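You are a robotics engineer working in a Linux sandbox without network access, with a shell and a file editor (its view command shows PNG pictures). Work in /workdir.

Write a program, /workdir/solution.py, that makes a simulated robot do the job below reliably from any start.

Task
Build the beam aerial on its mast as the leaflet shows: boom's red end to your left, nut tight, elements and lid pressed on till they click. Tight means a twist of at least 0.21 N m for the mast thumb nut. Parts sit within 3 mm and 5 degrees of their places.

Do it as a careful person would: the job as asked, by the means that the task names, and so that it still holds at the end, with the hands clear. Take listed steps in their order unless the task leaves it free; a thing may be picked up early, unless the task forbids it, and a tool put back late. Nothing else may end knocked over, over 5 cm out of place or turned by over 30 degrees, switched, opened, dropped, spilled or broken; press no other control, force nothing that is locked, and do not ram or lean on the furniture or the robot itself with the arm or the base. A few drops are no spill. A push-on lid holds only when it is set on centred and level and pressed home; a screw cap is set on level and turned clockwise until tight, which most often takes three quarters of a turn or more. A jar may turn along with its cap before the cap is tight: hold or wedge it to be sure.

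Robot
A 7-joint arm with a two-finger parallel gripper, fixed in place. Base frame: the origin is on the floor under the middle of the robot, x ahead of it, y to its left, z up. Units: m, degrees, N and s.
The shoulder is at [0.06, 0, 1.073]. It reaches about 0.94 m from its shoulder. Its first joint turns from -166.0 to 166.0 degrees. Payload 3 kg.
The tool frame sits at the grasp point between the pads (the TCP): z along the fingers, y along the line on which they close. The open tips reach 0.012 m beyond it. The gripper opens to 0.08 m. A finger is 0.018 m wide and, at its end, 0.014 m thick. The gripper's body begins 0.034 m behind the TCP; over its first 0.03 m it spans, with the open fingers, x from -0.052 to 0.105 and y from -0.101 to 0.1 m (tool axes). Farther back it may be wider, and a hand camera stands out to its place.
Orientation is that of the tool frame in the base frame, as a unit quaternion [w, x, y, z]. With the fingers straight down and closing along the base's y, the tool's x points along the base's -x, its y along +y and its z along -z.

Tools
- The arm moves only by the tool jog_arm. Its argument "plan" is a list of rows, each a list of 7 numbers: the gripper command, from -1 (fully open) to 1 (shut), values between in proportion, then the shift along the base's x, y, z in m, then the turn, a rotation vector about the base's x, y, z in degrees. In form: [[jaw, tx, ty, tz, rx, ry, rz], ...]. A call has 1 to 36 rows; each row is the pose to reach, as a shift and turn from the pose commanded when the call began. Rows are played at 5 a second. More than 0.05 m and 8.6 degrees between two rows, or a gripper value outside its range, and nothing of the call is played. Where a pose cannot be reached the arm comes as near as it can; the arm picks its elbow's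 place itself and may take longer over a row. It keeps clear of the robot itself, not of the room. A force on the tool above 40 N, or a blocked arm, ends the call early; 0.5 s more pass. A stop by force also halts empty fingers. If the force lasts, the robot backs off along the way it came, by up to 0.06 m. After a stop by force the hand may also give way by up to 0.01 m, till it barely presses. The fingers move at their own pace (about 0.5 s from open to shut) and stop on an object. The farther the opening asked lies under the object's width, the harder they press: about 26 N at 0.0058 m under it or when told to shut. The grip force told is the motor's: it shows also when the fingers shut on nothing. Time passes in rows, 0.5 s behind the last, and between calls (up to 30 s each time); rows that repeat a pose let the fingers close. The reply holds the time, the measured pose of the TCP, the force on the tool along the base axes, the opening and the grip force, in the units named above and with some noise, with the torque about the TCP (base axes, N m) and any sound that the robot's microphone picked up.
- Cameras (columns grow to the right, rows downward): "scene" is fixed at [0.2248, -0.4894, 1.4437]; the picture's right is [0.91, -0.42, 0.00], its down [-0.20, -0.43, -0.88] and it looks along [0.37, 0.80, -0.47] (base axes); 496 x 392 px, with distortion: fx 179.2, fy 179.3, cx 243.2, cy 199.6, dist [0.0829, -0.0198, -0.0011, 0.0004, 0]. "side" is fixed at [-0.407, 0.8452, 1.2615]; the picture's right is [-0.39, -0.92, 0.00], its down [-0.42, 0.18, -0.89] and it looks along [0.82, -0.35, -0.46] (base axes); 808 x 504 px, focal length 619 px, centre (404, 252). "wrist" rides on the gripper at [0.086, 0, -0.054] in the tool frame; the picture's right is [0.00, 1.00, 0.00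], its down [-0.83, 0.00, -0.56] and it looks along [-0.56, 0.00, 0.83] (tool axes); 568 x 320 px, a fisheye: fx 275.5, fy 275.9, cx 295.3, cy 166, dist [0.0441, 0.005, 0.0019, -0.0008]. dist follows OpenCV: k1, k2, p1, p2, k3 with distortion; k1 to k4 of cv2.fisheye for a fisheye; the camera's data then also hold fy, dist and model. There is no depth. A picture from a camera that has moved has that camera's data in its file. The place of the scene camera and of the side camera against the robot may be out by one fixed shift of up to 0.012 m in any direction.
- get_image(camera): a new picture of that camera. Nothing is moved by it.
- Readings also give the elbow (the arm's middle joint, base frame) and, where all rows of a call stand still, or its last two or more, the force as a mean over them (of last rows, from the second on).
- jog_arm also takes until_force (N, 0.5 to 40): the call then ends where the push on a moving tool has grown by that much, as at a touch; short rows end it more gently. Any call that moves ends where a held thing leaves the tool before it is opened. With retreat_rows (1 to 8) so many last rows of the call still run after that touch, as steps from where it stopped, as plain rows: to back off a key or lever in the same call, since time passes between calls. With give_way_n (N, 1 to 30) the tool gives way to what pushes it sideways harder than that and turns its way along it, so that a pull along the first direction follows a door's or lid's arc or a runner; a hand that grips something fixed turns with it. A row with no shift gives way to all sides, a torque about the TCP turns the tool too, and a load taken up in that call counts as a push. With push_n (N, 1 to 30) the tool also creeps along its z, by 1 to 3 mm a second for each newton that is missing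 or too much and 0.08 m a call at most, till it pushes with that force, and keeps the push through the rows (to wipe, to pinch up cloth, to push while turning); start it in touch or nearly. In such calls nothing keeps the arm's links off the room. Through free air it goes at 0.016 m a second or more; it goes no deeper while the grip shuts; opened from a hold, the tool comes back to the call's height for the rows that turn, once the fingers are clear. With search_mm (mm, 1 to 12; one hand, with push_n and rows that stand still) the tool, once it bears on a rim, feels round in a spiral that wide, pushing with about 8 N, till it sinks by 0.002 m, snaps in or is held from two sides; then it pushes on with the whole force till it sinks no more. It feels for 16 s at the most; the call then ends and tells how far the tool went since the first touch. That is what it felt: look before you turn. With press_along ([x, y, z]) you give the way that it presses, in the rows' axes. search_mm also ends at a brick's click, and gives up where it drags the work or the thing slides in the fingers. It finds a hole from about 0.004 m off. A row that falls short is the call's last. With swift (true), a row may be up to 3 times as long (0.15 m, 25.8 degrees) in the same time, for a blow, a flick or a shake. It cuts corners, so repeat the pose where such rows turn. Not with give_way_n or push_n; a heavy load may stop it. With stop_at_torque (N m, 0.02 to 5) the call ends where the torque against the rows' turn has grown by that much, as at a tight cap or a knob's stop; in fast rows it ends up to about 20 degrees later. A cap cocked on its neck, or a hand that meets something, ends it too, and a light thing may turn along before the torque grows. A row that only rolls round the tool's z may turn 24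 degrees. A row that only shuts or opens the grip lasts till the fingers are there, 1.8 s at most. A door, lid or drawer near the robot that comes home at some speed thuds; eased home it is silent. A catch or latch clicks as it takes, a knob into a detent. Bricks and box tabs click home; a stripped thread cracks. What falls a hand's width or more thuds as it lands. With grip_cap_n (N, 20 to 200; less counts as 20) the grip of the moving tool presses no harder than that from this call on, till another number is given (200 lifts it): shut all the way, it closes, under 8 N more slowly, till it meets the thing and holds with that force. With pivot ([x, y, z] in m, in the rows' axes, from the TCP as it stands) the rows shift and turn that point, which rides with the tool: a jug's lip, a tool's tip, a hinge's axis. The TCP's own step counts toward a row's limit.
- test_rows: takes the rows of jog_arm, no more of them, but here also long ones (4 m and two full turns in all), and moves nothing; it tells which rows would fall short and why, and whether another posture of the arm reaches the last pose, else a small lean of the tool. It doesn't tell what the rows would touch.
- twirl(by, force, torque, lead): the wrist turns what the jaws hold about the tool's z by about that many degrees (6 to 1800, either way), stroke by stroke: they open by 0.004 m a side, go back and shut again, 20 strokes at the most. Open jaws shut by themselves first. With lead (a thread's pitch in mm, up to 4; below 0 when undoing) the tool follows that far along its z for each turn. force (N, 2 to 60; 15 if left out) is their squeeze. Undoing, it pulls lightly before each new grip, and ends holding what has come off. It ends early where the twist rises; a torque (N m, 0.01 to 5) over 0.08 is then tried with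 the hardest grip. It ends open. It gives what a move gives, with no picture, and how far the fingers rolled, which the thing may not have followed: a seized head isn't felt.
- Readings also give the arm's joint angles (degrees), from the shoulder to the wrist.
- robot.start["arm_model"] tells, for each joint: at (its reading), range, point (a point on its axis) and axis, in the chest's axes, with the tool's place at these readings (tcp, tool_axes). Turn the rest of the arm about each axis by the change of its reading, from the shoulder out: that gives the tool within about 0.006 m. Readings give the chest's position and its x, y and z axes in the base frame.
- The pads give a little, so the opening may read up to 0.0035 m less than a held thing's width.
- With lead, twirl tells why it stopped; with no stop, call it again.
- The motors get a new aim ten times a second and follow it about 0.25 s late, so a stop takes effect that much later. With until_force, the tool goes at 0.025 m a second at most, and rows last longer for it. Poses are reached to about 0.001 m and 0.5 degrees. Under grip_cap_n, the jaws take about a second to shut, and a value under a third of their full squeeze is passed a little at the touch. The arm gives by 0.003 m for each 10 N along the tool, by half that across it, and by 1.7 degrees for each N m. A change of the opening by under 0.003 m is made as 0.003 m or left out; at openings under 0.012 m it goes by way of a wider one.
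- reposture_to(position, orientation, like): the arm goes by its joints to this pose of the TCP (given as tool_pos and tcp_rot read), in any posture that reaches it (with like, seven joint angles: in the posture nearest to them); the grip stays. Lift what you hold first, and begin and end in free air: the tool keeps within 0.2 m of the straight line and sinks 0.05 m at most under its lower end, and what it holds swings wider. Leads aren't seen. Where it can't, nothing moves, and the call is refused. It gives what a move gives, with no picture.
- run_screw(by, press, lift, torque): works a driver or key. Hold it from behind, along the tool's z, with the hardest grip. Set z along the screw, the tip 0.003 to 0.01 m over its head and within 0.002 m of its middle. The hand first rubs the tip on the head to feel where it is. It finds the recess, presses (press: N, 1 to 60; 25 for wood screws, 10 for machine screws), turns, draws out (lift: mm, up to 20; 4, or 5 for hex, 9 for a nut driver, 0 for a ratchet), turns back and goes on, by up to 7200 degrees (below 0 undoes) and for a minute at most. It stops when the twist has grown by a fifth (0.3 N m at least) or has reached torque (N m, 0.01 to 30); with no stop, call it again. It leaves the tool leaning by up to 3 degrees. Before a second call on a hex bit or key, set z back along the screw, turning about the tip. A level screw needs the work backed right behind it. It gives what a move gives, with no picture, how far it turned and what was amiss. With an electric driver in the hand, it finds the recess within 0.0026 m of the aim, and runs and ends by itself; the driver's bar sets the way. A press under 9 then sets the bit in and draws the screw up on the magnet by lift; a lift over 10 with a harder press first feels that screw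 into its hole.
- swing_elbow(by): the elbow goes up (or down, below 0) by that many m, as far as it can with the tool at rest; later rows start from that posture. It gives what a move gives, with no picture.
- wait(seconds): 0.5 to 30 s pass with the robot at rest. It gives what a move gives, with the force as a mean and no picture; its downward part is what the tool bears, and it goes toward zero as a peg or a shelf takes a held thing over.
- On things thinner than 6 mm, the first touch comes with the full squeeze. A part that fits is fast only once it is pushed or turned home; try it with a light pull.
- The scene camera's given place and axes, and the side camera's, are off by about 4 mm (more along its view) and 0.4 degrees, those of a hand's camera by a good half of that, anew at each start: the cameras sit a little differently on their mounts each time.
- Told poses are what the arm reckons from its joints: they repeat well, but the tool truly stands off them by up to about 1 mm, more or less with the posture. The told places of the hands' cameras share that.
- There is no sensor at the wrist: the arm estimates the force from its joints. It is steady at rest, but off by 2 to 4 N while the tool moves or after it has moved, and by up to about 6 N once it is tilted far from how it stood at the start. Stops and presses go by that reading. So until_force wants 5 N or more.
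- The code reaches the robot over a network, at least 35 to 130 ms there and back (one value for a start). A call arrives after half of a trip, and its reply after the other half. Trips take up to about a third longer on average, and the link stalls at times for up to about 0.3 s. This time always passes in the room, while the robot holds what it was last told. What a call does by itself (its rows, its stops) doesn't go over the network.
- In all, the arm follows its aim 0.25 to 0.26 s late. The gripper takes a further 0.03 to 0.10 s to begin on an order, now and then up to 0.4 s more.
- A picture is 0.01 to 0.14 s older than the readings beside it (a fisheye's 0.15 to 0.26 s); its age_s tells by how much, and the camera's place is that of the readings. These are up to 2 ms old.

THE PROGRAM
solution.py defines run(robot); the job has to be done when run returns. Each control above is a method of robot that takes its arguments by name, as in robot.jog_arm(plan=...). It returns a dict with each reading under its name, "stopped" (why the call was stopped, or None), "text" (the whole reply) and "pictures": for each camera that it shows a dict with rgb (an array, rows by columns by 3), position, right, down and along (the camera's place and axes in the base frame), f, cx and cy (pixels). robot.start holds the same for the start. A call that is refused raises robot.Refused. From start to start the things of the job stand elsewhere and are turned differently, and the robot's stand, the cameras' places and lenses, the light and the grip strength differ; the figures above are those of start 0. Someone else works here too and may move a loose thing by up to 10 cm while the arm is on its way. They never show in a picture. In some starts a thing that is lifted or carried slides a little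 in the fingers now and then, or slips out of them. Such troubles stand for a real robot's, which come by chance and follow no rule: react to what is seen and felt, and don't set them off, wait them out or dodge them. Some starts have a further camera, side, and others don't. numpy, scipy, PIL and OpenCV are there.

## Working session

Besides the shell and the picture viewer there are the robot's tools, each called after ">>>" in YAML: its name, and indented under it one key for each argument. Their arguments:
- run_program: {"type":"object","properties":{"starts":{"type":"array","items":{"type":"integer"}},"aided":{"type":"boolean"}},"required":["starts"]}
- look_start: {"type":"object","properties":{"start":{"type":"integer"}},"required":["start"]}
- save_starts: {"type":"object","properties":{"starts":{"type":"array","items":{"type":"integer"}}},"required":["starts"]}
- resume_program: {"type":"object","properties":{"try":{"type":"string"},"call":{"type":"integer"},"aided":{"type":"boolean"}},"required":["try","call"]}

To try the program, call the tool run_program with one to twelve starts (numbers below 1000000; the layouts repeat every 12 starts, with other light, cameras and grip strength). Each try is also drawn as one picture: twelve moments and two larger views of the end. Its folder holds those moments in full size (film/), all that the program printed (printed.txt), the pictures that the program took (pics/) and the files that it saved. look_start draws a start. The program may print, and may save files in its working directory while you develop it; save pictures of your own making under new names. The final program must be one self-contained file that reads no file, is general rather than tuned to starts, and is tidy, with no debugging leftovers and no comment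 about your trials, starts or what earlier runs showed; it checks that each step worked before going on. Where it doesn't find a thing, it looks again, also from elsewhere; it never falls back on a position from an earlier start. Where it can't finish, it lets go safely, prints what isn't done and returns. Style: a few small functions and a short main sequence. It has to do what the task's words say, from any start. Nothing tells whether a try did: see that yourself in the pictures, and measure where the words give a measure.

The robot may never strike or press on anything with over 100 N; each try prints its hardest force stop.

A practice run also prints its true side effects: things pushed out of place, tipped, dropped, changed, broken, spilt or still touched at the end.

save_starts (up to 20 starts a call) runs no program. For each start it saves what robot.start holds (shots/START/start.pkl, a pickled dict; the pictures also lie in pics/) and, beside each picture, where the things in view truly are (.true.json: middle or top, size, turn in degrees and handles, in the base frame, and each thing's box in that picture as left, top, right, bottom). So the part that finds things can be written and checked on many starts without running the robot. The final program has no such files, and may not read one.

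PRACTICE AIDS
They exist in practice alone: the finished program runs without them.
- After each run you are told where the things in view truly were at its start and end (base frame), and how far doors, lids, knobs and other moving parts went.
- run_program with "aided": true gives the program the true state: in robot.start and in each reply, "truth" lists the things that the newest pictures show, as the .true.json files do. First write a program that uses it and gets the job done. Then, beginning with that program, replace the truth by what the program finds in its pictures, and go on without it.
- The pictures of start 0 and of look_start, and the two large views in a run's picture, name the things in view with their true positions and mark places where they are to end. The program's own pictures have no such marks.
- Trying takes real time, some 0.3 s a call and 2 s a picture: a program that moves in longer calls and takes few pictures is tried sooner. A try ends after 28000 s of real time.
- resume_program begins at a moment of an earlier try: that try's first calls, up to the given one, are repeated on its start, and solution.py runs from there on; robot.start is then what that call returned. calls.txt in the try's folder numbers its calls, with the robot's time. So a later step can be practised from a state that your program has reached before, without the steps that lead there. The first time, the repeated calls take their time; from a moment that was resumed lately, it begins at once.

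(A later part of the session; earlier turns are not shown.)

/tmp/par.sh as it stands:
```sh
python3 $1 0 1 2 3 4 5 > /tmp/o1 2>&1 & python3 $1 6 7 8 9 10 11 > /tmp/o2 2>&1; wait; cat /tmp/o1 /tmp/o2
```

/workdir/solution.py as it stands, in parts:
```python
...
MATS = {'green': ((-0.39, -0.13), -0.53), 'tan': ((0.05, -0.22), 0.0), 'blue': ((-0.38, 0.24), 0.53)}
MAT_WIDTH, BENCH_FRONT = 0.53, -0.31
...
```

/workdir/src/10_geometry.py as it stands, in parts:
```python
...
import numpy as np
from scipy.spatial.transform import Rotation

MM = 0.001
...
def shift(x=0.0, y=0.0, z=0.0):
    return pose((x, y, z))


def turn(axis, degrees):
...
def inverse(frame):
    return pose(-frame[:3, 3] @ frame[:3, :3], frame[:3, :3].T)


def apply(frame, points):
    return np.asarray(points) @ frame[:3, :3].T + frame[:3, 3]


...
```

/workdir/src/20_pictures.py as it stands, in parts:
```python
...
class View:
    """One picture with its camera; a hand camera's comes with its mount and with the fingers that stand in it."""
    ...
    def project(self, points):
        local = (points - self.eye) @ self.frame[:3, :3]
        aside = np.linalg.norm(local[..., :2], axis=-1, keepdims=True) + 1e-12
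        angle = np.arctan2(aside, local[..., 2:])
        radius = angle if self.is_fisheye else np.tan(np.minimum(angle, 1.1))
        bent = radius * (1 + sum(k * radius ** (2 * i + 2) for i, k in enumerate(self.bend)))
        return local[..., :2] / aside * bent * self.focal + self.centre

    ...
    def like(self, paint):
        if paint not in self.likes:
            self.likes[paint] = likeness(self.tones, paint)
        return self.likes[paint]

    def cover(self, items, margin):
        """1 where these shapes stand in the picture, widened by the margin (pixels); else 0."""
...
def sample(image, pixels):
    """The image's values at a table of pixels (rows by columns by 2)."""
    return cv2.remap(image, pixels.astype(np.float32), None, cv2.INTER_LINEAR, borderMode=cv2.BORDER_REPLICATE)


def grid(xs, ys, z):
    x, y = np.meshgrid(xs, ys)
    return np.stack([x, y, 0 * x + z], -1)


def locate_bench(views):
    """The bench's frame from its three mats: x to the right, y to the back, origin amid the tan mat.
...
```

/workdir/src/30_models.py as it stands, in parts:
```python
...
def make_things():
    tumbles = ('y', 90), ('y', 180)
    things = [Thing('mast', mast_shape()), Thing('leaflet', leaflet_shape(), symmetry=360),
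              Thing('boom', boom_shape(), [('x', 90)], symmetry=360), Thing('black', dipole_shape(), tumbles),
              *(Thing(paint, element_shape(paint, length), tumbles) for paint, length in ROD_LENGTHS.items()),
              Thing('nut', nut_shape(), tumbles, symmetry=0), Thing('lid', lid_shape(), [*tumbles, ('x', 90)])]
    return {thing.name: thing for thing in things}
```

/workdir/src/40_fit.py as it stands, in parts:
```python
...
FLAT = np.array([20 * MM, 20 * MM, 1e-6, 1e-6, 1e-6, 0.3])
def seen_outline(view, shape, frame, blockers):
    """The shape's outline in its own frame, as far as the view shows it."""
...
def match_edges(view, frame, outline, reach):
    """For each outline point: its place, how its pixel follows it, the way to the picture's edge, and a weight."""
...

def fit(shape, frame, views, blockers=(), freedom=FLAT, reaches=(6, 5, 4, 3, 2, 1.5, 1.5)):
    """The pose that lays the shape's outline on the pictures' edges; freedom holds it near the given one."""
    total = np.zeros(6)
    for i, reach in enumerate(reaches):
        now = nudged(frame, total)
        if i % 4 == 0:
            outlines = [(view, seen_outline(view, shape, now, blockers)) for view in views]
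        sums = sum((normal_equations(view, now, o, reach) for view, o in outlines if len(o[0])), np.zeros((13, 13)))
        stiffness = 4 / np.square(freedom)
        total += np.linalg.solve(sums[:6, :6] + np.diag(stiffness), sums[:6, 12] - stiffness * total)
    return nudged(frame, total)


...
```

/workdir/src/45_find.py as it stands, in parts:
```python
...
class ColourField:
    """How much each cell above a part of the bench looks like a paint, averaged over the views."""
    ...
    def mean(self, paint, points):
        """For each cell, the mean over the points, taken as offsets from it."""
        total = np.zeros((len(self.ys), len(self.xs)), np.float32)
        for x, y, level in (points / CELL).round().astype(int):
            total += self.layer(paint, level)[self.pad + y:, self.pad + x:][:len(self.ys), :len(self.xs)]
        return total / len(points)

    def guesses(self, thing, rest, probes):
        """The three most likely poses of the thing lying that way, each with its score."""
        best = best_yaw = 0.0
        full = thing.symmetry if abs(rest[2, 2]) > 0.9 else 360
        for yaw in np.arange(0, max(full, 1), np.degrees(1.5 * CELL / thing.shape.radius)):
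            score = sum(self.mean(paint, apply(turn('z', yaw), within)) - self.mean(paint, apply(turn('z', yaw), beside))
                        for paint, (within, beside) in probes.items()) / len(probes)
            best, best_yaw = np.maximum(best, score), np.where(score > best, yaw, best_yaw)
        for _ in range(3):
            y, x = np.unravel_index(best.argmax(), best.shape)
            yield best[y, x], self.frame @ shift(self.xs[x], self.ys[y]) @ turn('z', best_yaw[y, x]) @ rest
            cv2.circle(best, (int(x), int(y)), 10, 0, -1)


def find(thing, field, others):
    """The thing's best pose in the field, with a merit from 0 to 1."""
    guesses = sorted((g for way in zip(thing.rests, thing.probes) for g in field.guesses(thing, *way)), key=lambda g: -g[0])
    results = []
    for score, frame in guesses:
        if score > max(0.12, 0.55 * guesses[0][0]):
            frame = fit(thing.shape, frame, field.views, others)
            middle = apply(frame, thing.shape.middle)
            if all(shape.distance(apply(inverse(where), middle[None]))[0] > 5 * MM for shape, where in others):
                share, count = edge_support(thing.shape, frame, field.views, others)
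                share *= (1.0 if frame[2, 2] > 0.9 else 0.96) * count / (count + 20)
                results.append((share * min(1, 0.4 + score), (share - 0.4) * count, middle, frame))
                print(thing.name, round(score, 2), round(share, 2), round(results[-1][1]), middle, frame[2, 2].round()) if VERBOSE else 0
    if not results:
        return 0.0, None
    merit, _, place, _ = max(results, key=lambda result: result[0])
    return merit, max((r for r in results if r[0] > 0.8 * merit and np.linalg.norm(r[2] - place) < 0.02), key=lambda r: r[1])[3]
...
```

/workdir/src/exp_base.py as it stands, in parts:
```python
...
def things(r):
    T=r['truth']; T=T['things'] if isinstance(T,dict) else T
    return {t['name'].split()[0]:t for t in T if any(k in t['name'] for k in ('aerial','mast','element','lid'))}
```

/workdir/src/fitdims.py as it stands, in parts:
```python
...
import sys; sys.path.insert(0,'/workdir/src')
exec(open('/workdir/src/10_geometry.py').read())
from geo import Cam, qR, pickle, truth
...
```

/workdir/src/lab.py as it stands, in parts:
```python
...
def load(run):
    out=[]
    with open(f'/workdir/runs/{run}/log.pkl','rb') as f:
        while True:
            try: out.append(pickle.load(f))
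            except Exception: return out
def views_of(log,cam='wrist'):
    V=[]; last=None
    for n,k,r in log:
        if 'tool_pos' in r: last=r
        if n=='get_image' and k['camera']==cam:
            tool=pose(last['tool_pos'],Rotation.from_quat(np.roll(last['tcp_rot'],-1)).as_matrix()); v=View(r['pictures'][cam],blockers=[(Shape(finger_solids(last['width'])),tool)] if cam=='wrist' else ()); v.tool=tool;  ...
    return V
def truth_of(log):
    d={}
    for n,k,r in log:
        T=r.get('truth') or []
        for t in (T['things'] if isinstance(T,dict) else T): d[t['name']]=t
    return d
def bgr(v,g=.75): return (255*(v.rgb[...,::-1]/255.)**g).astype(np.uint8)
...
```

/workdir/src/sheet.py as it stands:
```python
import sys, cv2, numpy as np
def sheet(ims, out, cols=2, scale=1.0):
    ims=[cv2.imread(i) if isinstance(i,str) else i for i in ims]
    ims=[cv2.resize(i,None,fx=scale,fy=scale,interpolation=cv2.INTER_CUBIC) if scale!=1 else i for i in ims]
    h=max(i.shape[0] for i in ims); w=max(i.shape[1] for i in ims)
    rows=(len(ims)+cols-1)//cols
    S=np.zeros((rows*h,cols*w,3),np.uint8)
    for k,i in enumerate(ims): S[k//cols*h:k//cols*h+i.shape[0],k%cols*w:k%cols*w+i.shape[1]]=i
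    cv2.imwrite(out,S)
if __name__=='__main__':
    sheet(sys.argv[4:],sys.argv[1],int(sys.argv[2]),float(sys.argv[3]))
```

```bash
cd /workdir; cat > /tmp/b.py <<'E'
exec(open('/workdir/src/lab.py').read())
ref=pickle.load(open('v/ref2.pkl','rb')); ims=[]
for i in (0,10):
    L=load(f'009_start{i}'); V=views_of(L); things=make_things(); M,P=ref[i]
    for v in V: v.frame=v.told@M
    bench,_=locate_bench([View(p) for p in L[0][2]['pictures'].values()])
    F=ColourField(V,bench@shift(0,-.05),.45,.29); th=things['leaflet']; m,T=find(th,F,[])
    print((inverse(P['leaflet'])@T)[:3,3]*1e3)
    for k in (2,3): 
        im=bgr(V[k]).copy()
        for X,c in ((T,(255,0,255)),(P['leaflet'],(0,0,255))):
            for q in V[k].project(apply(X,seen_outline(V[k],th.shape,X,())[0])): cv2.circle(im,tuple(q.round().astype(int).tolist()),1,c,-1)
        ims.append(im)
L=load(f'009_start6'); V=views_of(L); ims+=[bgr(V[k]) for k in (0,3,4,5,6)]
sheet(ims,'v/a.png',3)
E
python3 /tmp/b.py
```

```text
[24.646  0.455 -0.301]
[12.857 -0.008  0.089]
```

View /workdir/v/a.png

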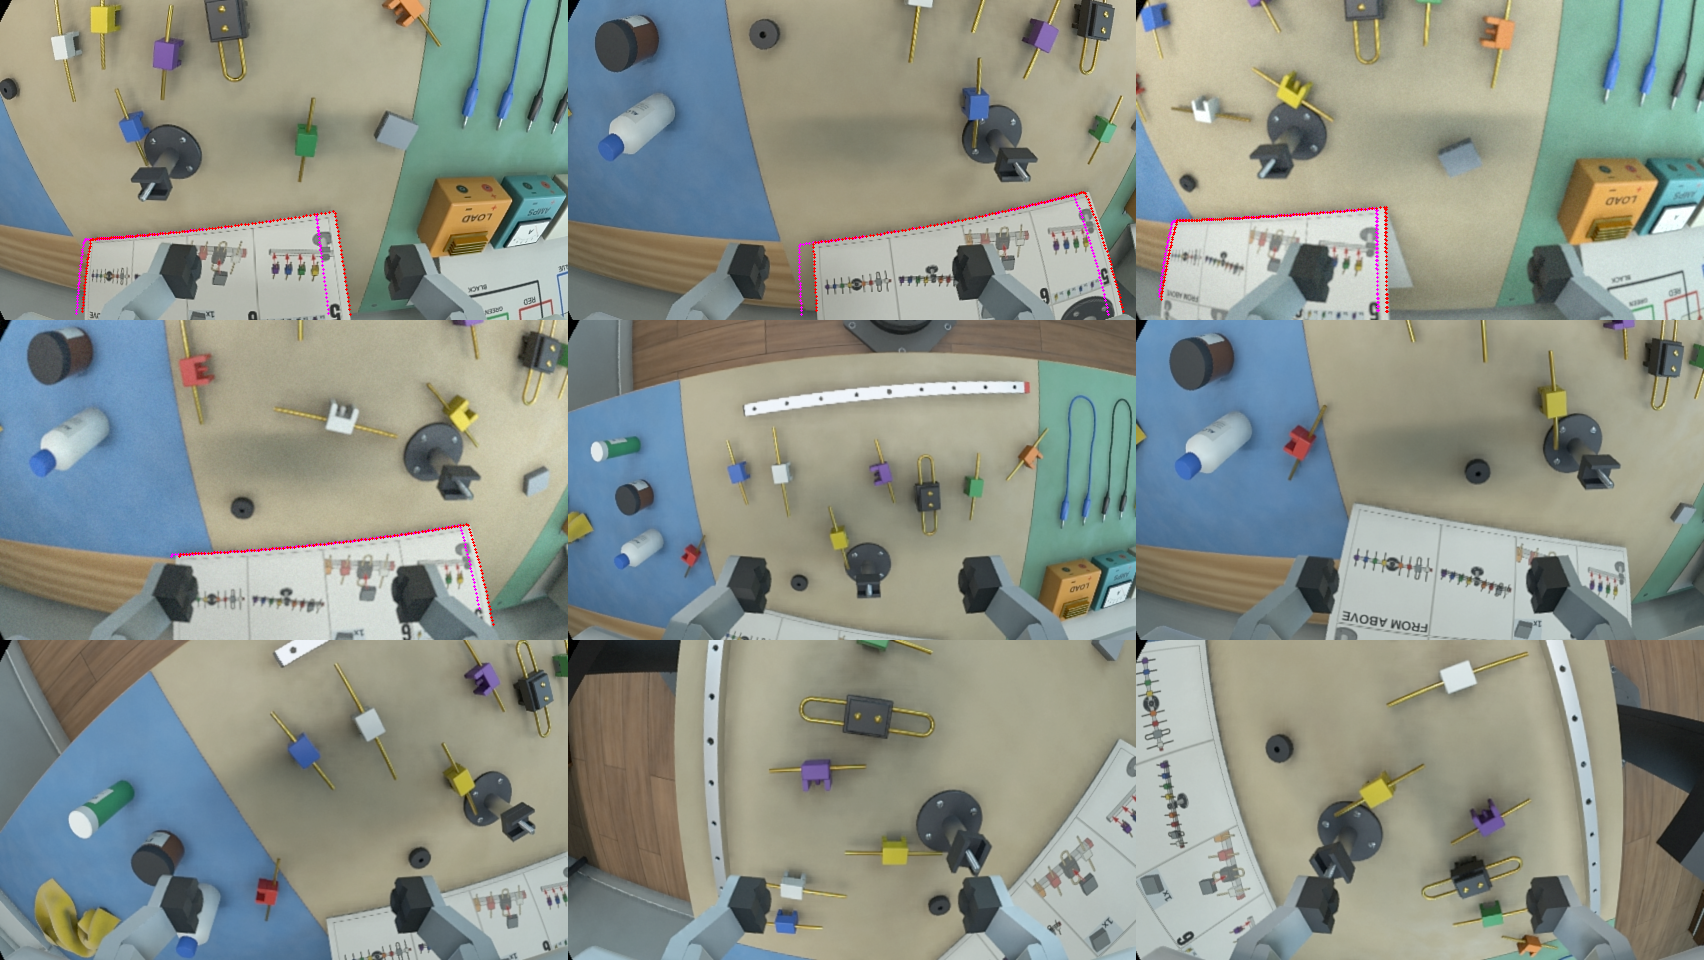

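```bash
cd /workdir; python3 - <<'E'
s=open('/workdir/src/45_find.py').read()
a=s.index('            score = sum(self.mean'); b=s.index('            best, best_yaw = np.max')
s=s[:a]+'''            score, *more = (self.mean(paint, apply(turn('z', yaw), within)) - self.mean(paint, apply(turn('z', yaw), beside))
                            for paint, (within, beside) in probes.items())
            score = score * (0.6 + 0.5 * more[0]) if more else score
'''+s[b:]
s=s.replace("            frame = fit(thing.shape, frame, field.views, others)\n","            frame = fit(thing.shape, frame, field.views, others, reach=24 if thing.name == 'leaflet' else 6)\n")
s+='''

def survey_heights(views, bench, items):
    """Points on all that stands about and has no model: whatever space no view has looked through to a bare mat."""
    step, top = 5 * MM, 0.11
    xs, ys = np.arange(-0.56, 0.56, step), np.arange(BENCH_FRONT - 0.2, 0.45, step)
    floor = grid(xs, ys, 0)
    levels = np.arange(0, top, step)
    free = np.zeros((len(levels), *floor.shape[:2]), bool)
    for view in views:
        pixels = view.project(apply(bench, floor))
        known = sample(view.cover(items, 5).astype(np.float32), pixels) > 0.5
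        bare = sum(sample(view.like(mat), pixels) * (abs(xs - x) < MAT_WIDTH / 2 + 0.04) for mat, x in MATS.items()) > 0.3
        clear = (bare | known | (floor[..., 1] < BENCH_FRONT + 0.03)) & (sample(view.open, pixels) > 0.5)
        clear = cv2.morphologyEx(clear.astype(np.uint8), cv2.MORPH_OPEN, np.ones((3, 3), np.uint8))
        eye = apply(inverse(bench), view.eye)
        for i, z in enumerate(levels[levels < eye[2] - 0.05]):
            through = eye[:2] + (floor[..., :2] - eye[:2]) * eye[2] / (eye[2] - z)
            free[i] |= cv2.remap(clear, ((through - (xs[0], ys[0])) / step).astype(np.float32), None, cv2.INTER_NEAREST) > 0
    solid = ~np.logical_or.accumulate(free) & (floor[..., 1] > BENCH_FRONT + 0.03)
    solid &= cv2.morphologyEx(solid[0].astype(np.uint8), cv2.MORPH_OPEN, np.ones((2, 2), np.uint8)) > 0
    level, row, column = np.nonzero(solid & ~ndimage.binary_erosion(solid, border_value=0))
    survey_heights.map = solid.sum(0)
    return apply(bench, np.c_[xs[column], ys[row], levels[level] + step])
'''
open('/workdir/src/45_find.py','w').write(s)
s=open('/workdir/src/40_fit.py').read()
s=s.replace("freedom=FLAT, reaches=(6, 5, 4, 3, 2, 1.5, 1.5)):","freedom=FLAT, reach=6):").replace("for i, reach in enumerate(reaches):","for i, reach in enumerate(np.round(2 * np.geomspace(reach, 1.5, 8)) / 2):")
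open('/workdir/src/40_fit.py','w').write(s)
s=open('/workdir/src/10_geometry.py').read()
s=s.replace("from scipy.spatial.transform","from scipy import ndimage\nfrom scipy.spatial.transform")
open('/workdir/src/10_geometry.py','w').write(s)
E
cat >> /tmp/a.py <<'E'
    t0=time.time(); H=survey_heights(V,bench,[(t.shape,t.pose) for t in things.values() if t.pose is not None]); print('   hull',len(H),round(time.time()-t0,1))
    cv2.imwrite(f'/tmp/h{i}.png',cv2.applyColorMap((survey_heights.map[::-1]*11).astype(np.uint8),cv2.COLORMAP_TURBO))
    pickle.dump((bench,M2,cast,{n:t.pose for n,t in things.items()},H),open(f'v/world{i}.pkl','wb'))
E
export OMP_NUM_THREADS=1 OPENBLAS_NUM_THREADS=1;  bash /tmp/par.sh /tmp/a.py | cut -c1-250; python3 src/sheet.py v/a.png 4 2 /tmp/h{0..11}.png
```

```text
0 14.9 [-0.1 -0.   0. ] [-0.  -0.  -0.1] mast 0.72 leaflet 0.76 boom 0.75 black 0.59 white 0.75 red 0.70 orange 0.67 yellow 0.78 green 0.67 blue 0.76 purple 0.78 nut 0.74 lid 0.79 
   hull 24960 0.3
1 14.5 [-0.2 -0.3  0.3] [-0.  -0.2  0.1] mast 0.71 leaflet 0.76 boom 0.71 black 0.58 white 0.72 red 0.68 orange 0.56 yellow 0.71 green 0.69 blue 0.71 purple 0.74 nut 0.66 lid 0.62 
   hull 22352 0.3
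2 13.9 [-0.1  0.1  0.2] [ 0.  -0.3 -0.1] mast 0.62 leaflet 0.74 boom 0.70 black 0.55 white 0.66 red 0.64 orange 0.52 yellow 0.68 green 0.55 blue 0.61 purple 0.69 nut 0.58 lid 0.76 
   hull 23415 0.3
3 14.3 [-0.2 -0.   0.2] [-0.1 -0.1  0.1] mast 0.73 leaflet 0.80 boom 0.74 black 0.62 white 0.68 red 0.69 orange 0.73 yellow 0.70 green 0.69 blue 0.76 purple 0.75 nut 0.69 lid 0.69 
   hull 22721 0.3
4 14.4 [-0.2 -0.1  0. ] [-0.  -0.1  0. ] mast 0.71 leaflet 0.75!!10/3 boom 0.70 black 0.62 white 0.63 red 0.70 orange 0.67 yellow 0.71 green 0.64 blue 0.71 purple 0.71 nut 0.65 lid 0.65 
   hull 26361 0.3
5 14.1 [-0.1 -0.1 -0. ] [-0.  -0.1 -0. ] mast 0.65 leaflet 0.79 boom 0.69 black 0.59 white 0.63 red 0.68 orange 0.70 yellow 0.70 green 0.68 blue 0.71 purple 0.74 nut 0.68 lid 0.65 
   hull 24538 0.3
6 14.2 [-0.1 -0.   0.1] [-0.2 -0.1  0.1] mast 0.68 leaflet 0.78 boom 0.78 black 0.62 white 0.69 red 0.58 orange 0.67 yellow 0.74 green 0.72 blue 0.73 purple 0.72 nut 0.70 lid 0.56!!0/180 
   hull 19925 0.3
7 14.6 [ 0.  -0.1 -0.1] [-0.  0.  0.] mast 0.66 leaflet 0.71!!10/3 boom 0.69 black 0.56 white 0.58 red 0.61 orange 0.54 yellow 0.66 green 0.64 blue 0.72 purple 0.67 nut 0.65 lid 0.57 
   hull 20577 0.3
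8 13.9 [0.1 0.4 0.1] [-0.1 -0.   0.1] mast 0.73 leaflet 0.73 boom 0.71 black 0.57 white 0.68 red 0.73 orange 0.65 yellow 0.76 green 0.69 blue 0.71 purple 0.68 nut 0.70 lid 0.68 
   hull 20103 0.3
9 13.6 [0.2 0.1 0.4] [-0.1  0.1  0.1] mast 0.70 leaflet 0.78 boom 0.71 black 0.59 white 0.70 red 0.68 orange 0.70 yellow 0.71 green 0.68 blue 0.74 purple 0.72 nut 0.72 lid 0.74 
   hull 19386 0.3
10 14.5 [-0.3 -0.4 -0. ] [ 0.  -0.1  0. ] mast 0.63 leaflet 0.73 boom 0.70 black 0.53 white 0.57 red 0.63 orange 0.62 yellow 0.64 green 0.64 blue 0.68 purple 0.68 nut 0.58 lid 0.59 
   hull 23536 0.3
11 13.7 [-0.  -0.  -0.1] [ 0.1 -0.1 -0.1] mast 0.64 leaflet 0.68 boom 0.60 black 0.53 white 0.61 red 0.65 orange 0.56 yellow 0.60 green 0.62 blue 0.65 purple 0.63 nut 0.55 lid 0.59 
   hull 22301 0.3
```

View /workdir/v/a.png

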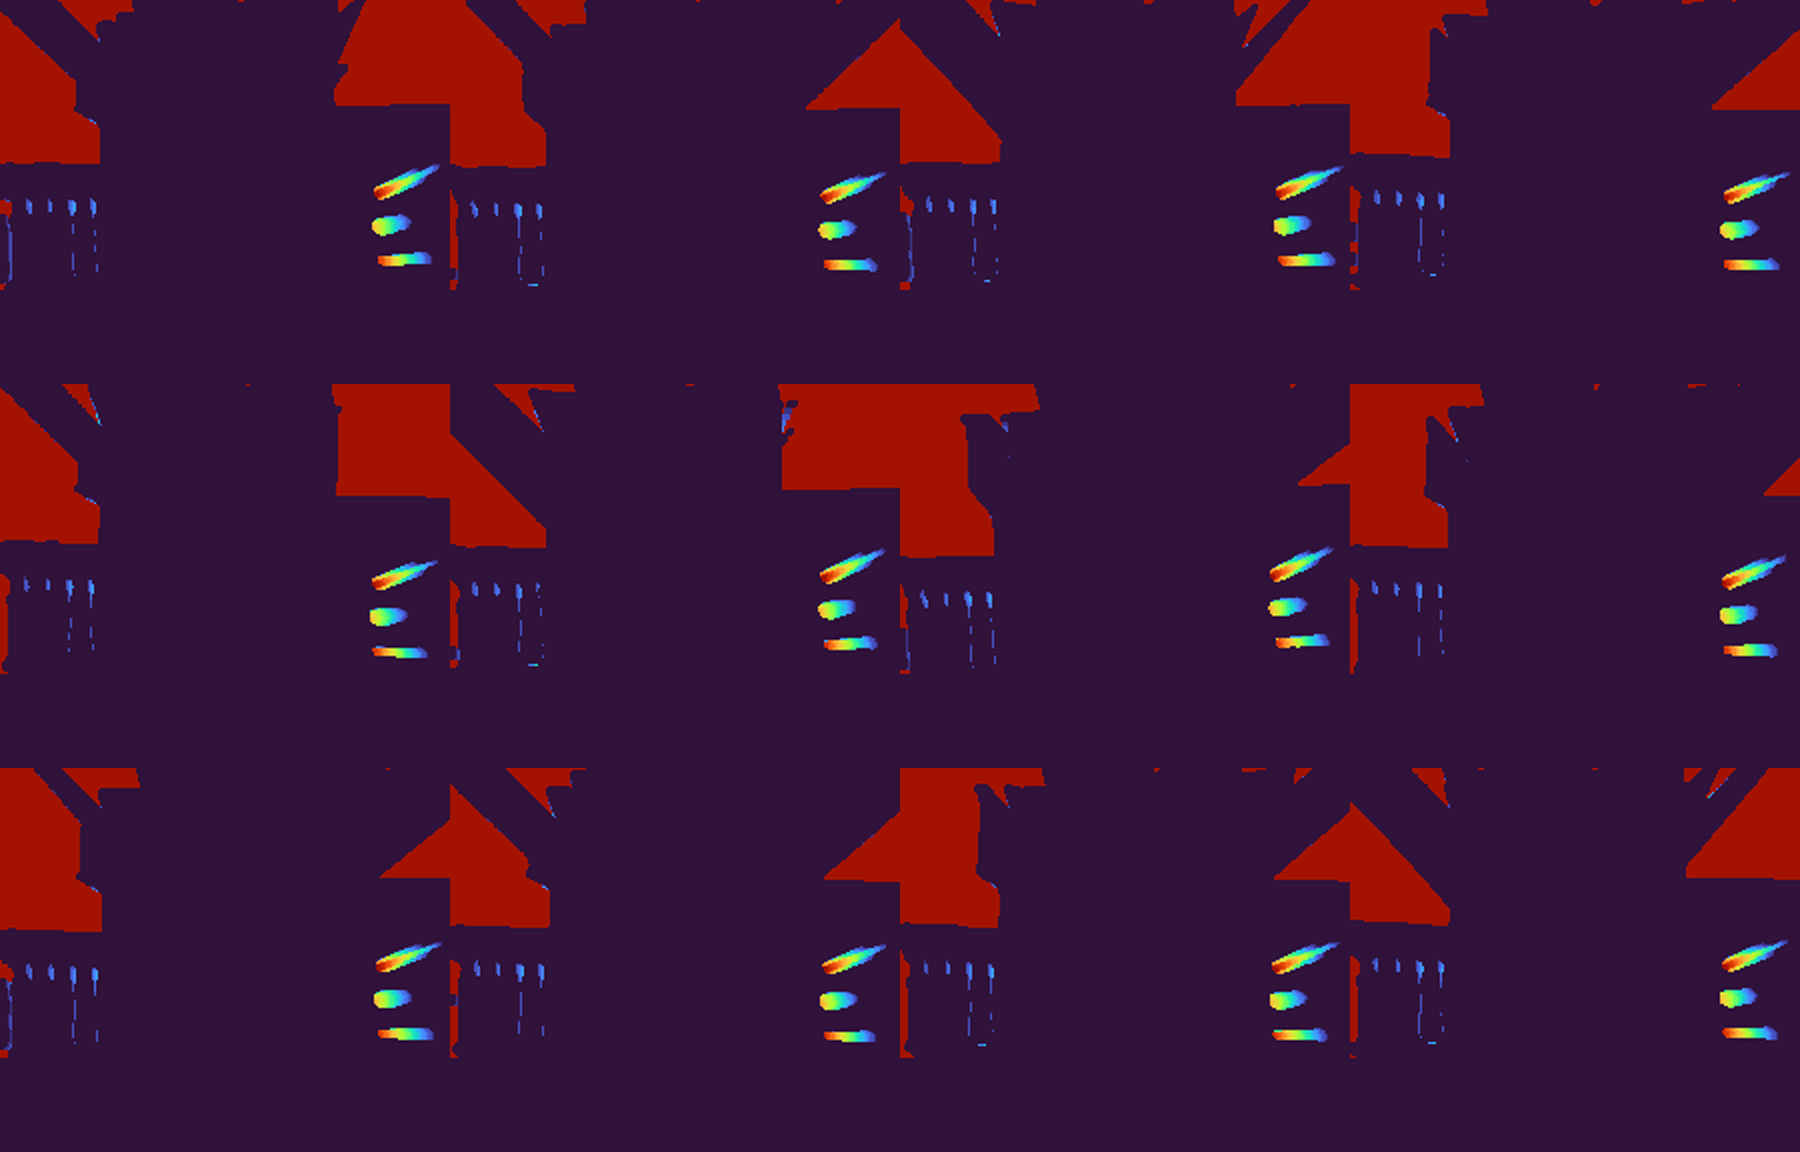

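```bash
cd /workdir
cat > /tmp/b.py <<'E'
exec(open('/workdir/src/lab.py').read())
res=[]
for i in range(12):
    L=load(f'009_start{i}'); V=views_of(L); things=make_things(); bench,M,cast,P,H=pickle.load(open(f'v/world{i}.pkl','rb'))
    for v in V: v.frame=v.told@M
    sh=things['boom'].shape; num=np.zeros(13); den=np.zeros(13)+1e-9
    for v in V:
        T=fit(sh,P['boom'],[v],freedom=np.array([.002,.002,.002,.002,.002,.005]),reach=3)
        o=seen_outline(v,sh,T,())
        if len(o[0])<200: continue
        pts,sl,off,w=match_edges(v,T,o,2.5); gx=sl@T[:3,0]
        for k in range(13):
            m=o[3]==k if k<11 else (o[3]==0)&(o[0][:,0]>.1955) if k==11 else (o[3]==1)&(o[0][:,0]<-.202)
            num[k]+=(w*gx*off)[m].sum(); den[k]+=(w*gx*gx)[m].sum()
    res.append(num/den*1e3)
    from scipy.spatial import cKDTree
    tr=cKDTree(H); s=''
    for n,t in truth_of(L).items():
        if n in('swab tube','flux jar','alcohol bottle'):
            c=np.array(t['centre']); r=t['size'][0]/2; h=t['size'][2]; d=-bench[:3,0]*r
            s+=f" {n[:4]} "+' '.join(f"{(apply(inverse(bench),H)[:,0][(abs(H[:,2]-z)<.004)&(abs((H-c)@bench[:3,1])<.012)&((H-c)@bench[:3,0]>-.05)].min(initial=9)-apply(inverse(bench),c+d)[0])*1e3:.0f}" for z in (.75,.74+h*.6,.74+h-.005))
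    print(i,s)
res=np.array(res); print(res.mean(0)[2:],res.std(0)[2:],sep='\n')
E
python3 /tmp/b.py
```

```text
0  swab 10 10 10 flux 7 7 7 alco 8 8 8
1  swab 8 8 8 flux 6 6 6 alco 7 7 7
2  alco 12 12 12 flux 11 11 11 swab 8 8 8
3  swab 10 10 10 flux 9 9 9 alco 12 12 12
4  alco 8 8 8 flux 10 10 10 swab 6 6 6
5  swab 8 8 8 flux 6 6 6 alco 7 7 7
6  alco 10 10 10 flux 6 6 6 swab 10 10 10
7  alco 10 10 10 flux 11 11 11 swab 10 10 10
8  alco 10 10 10 flux 11 11 11 swab 10 10 10
9  alco 7 7 7 flux 9 9 9 swab 9 9 9
10  alco 8 8 8 flux 10 10 10 swab 5 5 5
11  swab 5 5 5 flux 10 10 10 alco 8 8 8
[ 0.264 -0.106 -0.289  0.495  0.4    0.027  0.044  0.279  0.662 -0.863 -0.05 ]
[0.283 0.4   0.198 0.148 0.287 0.252 0.305 0.441 0.437 0.418 0.244]
```

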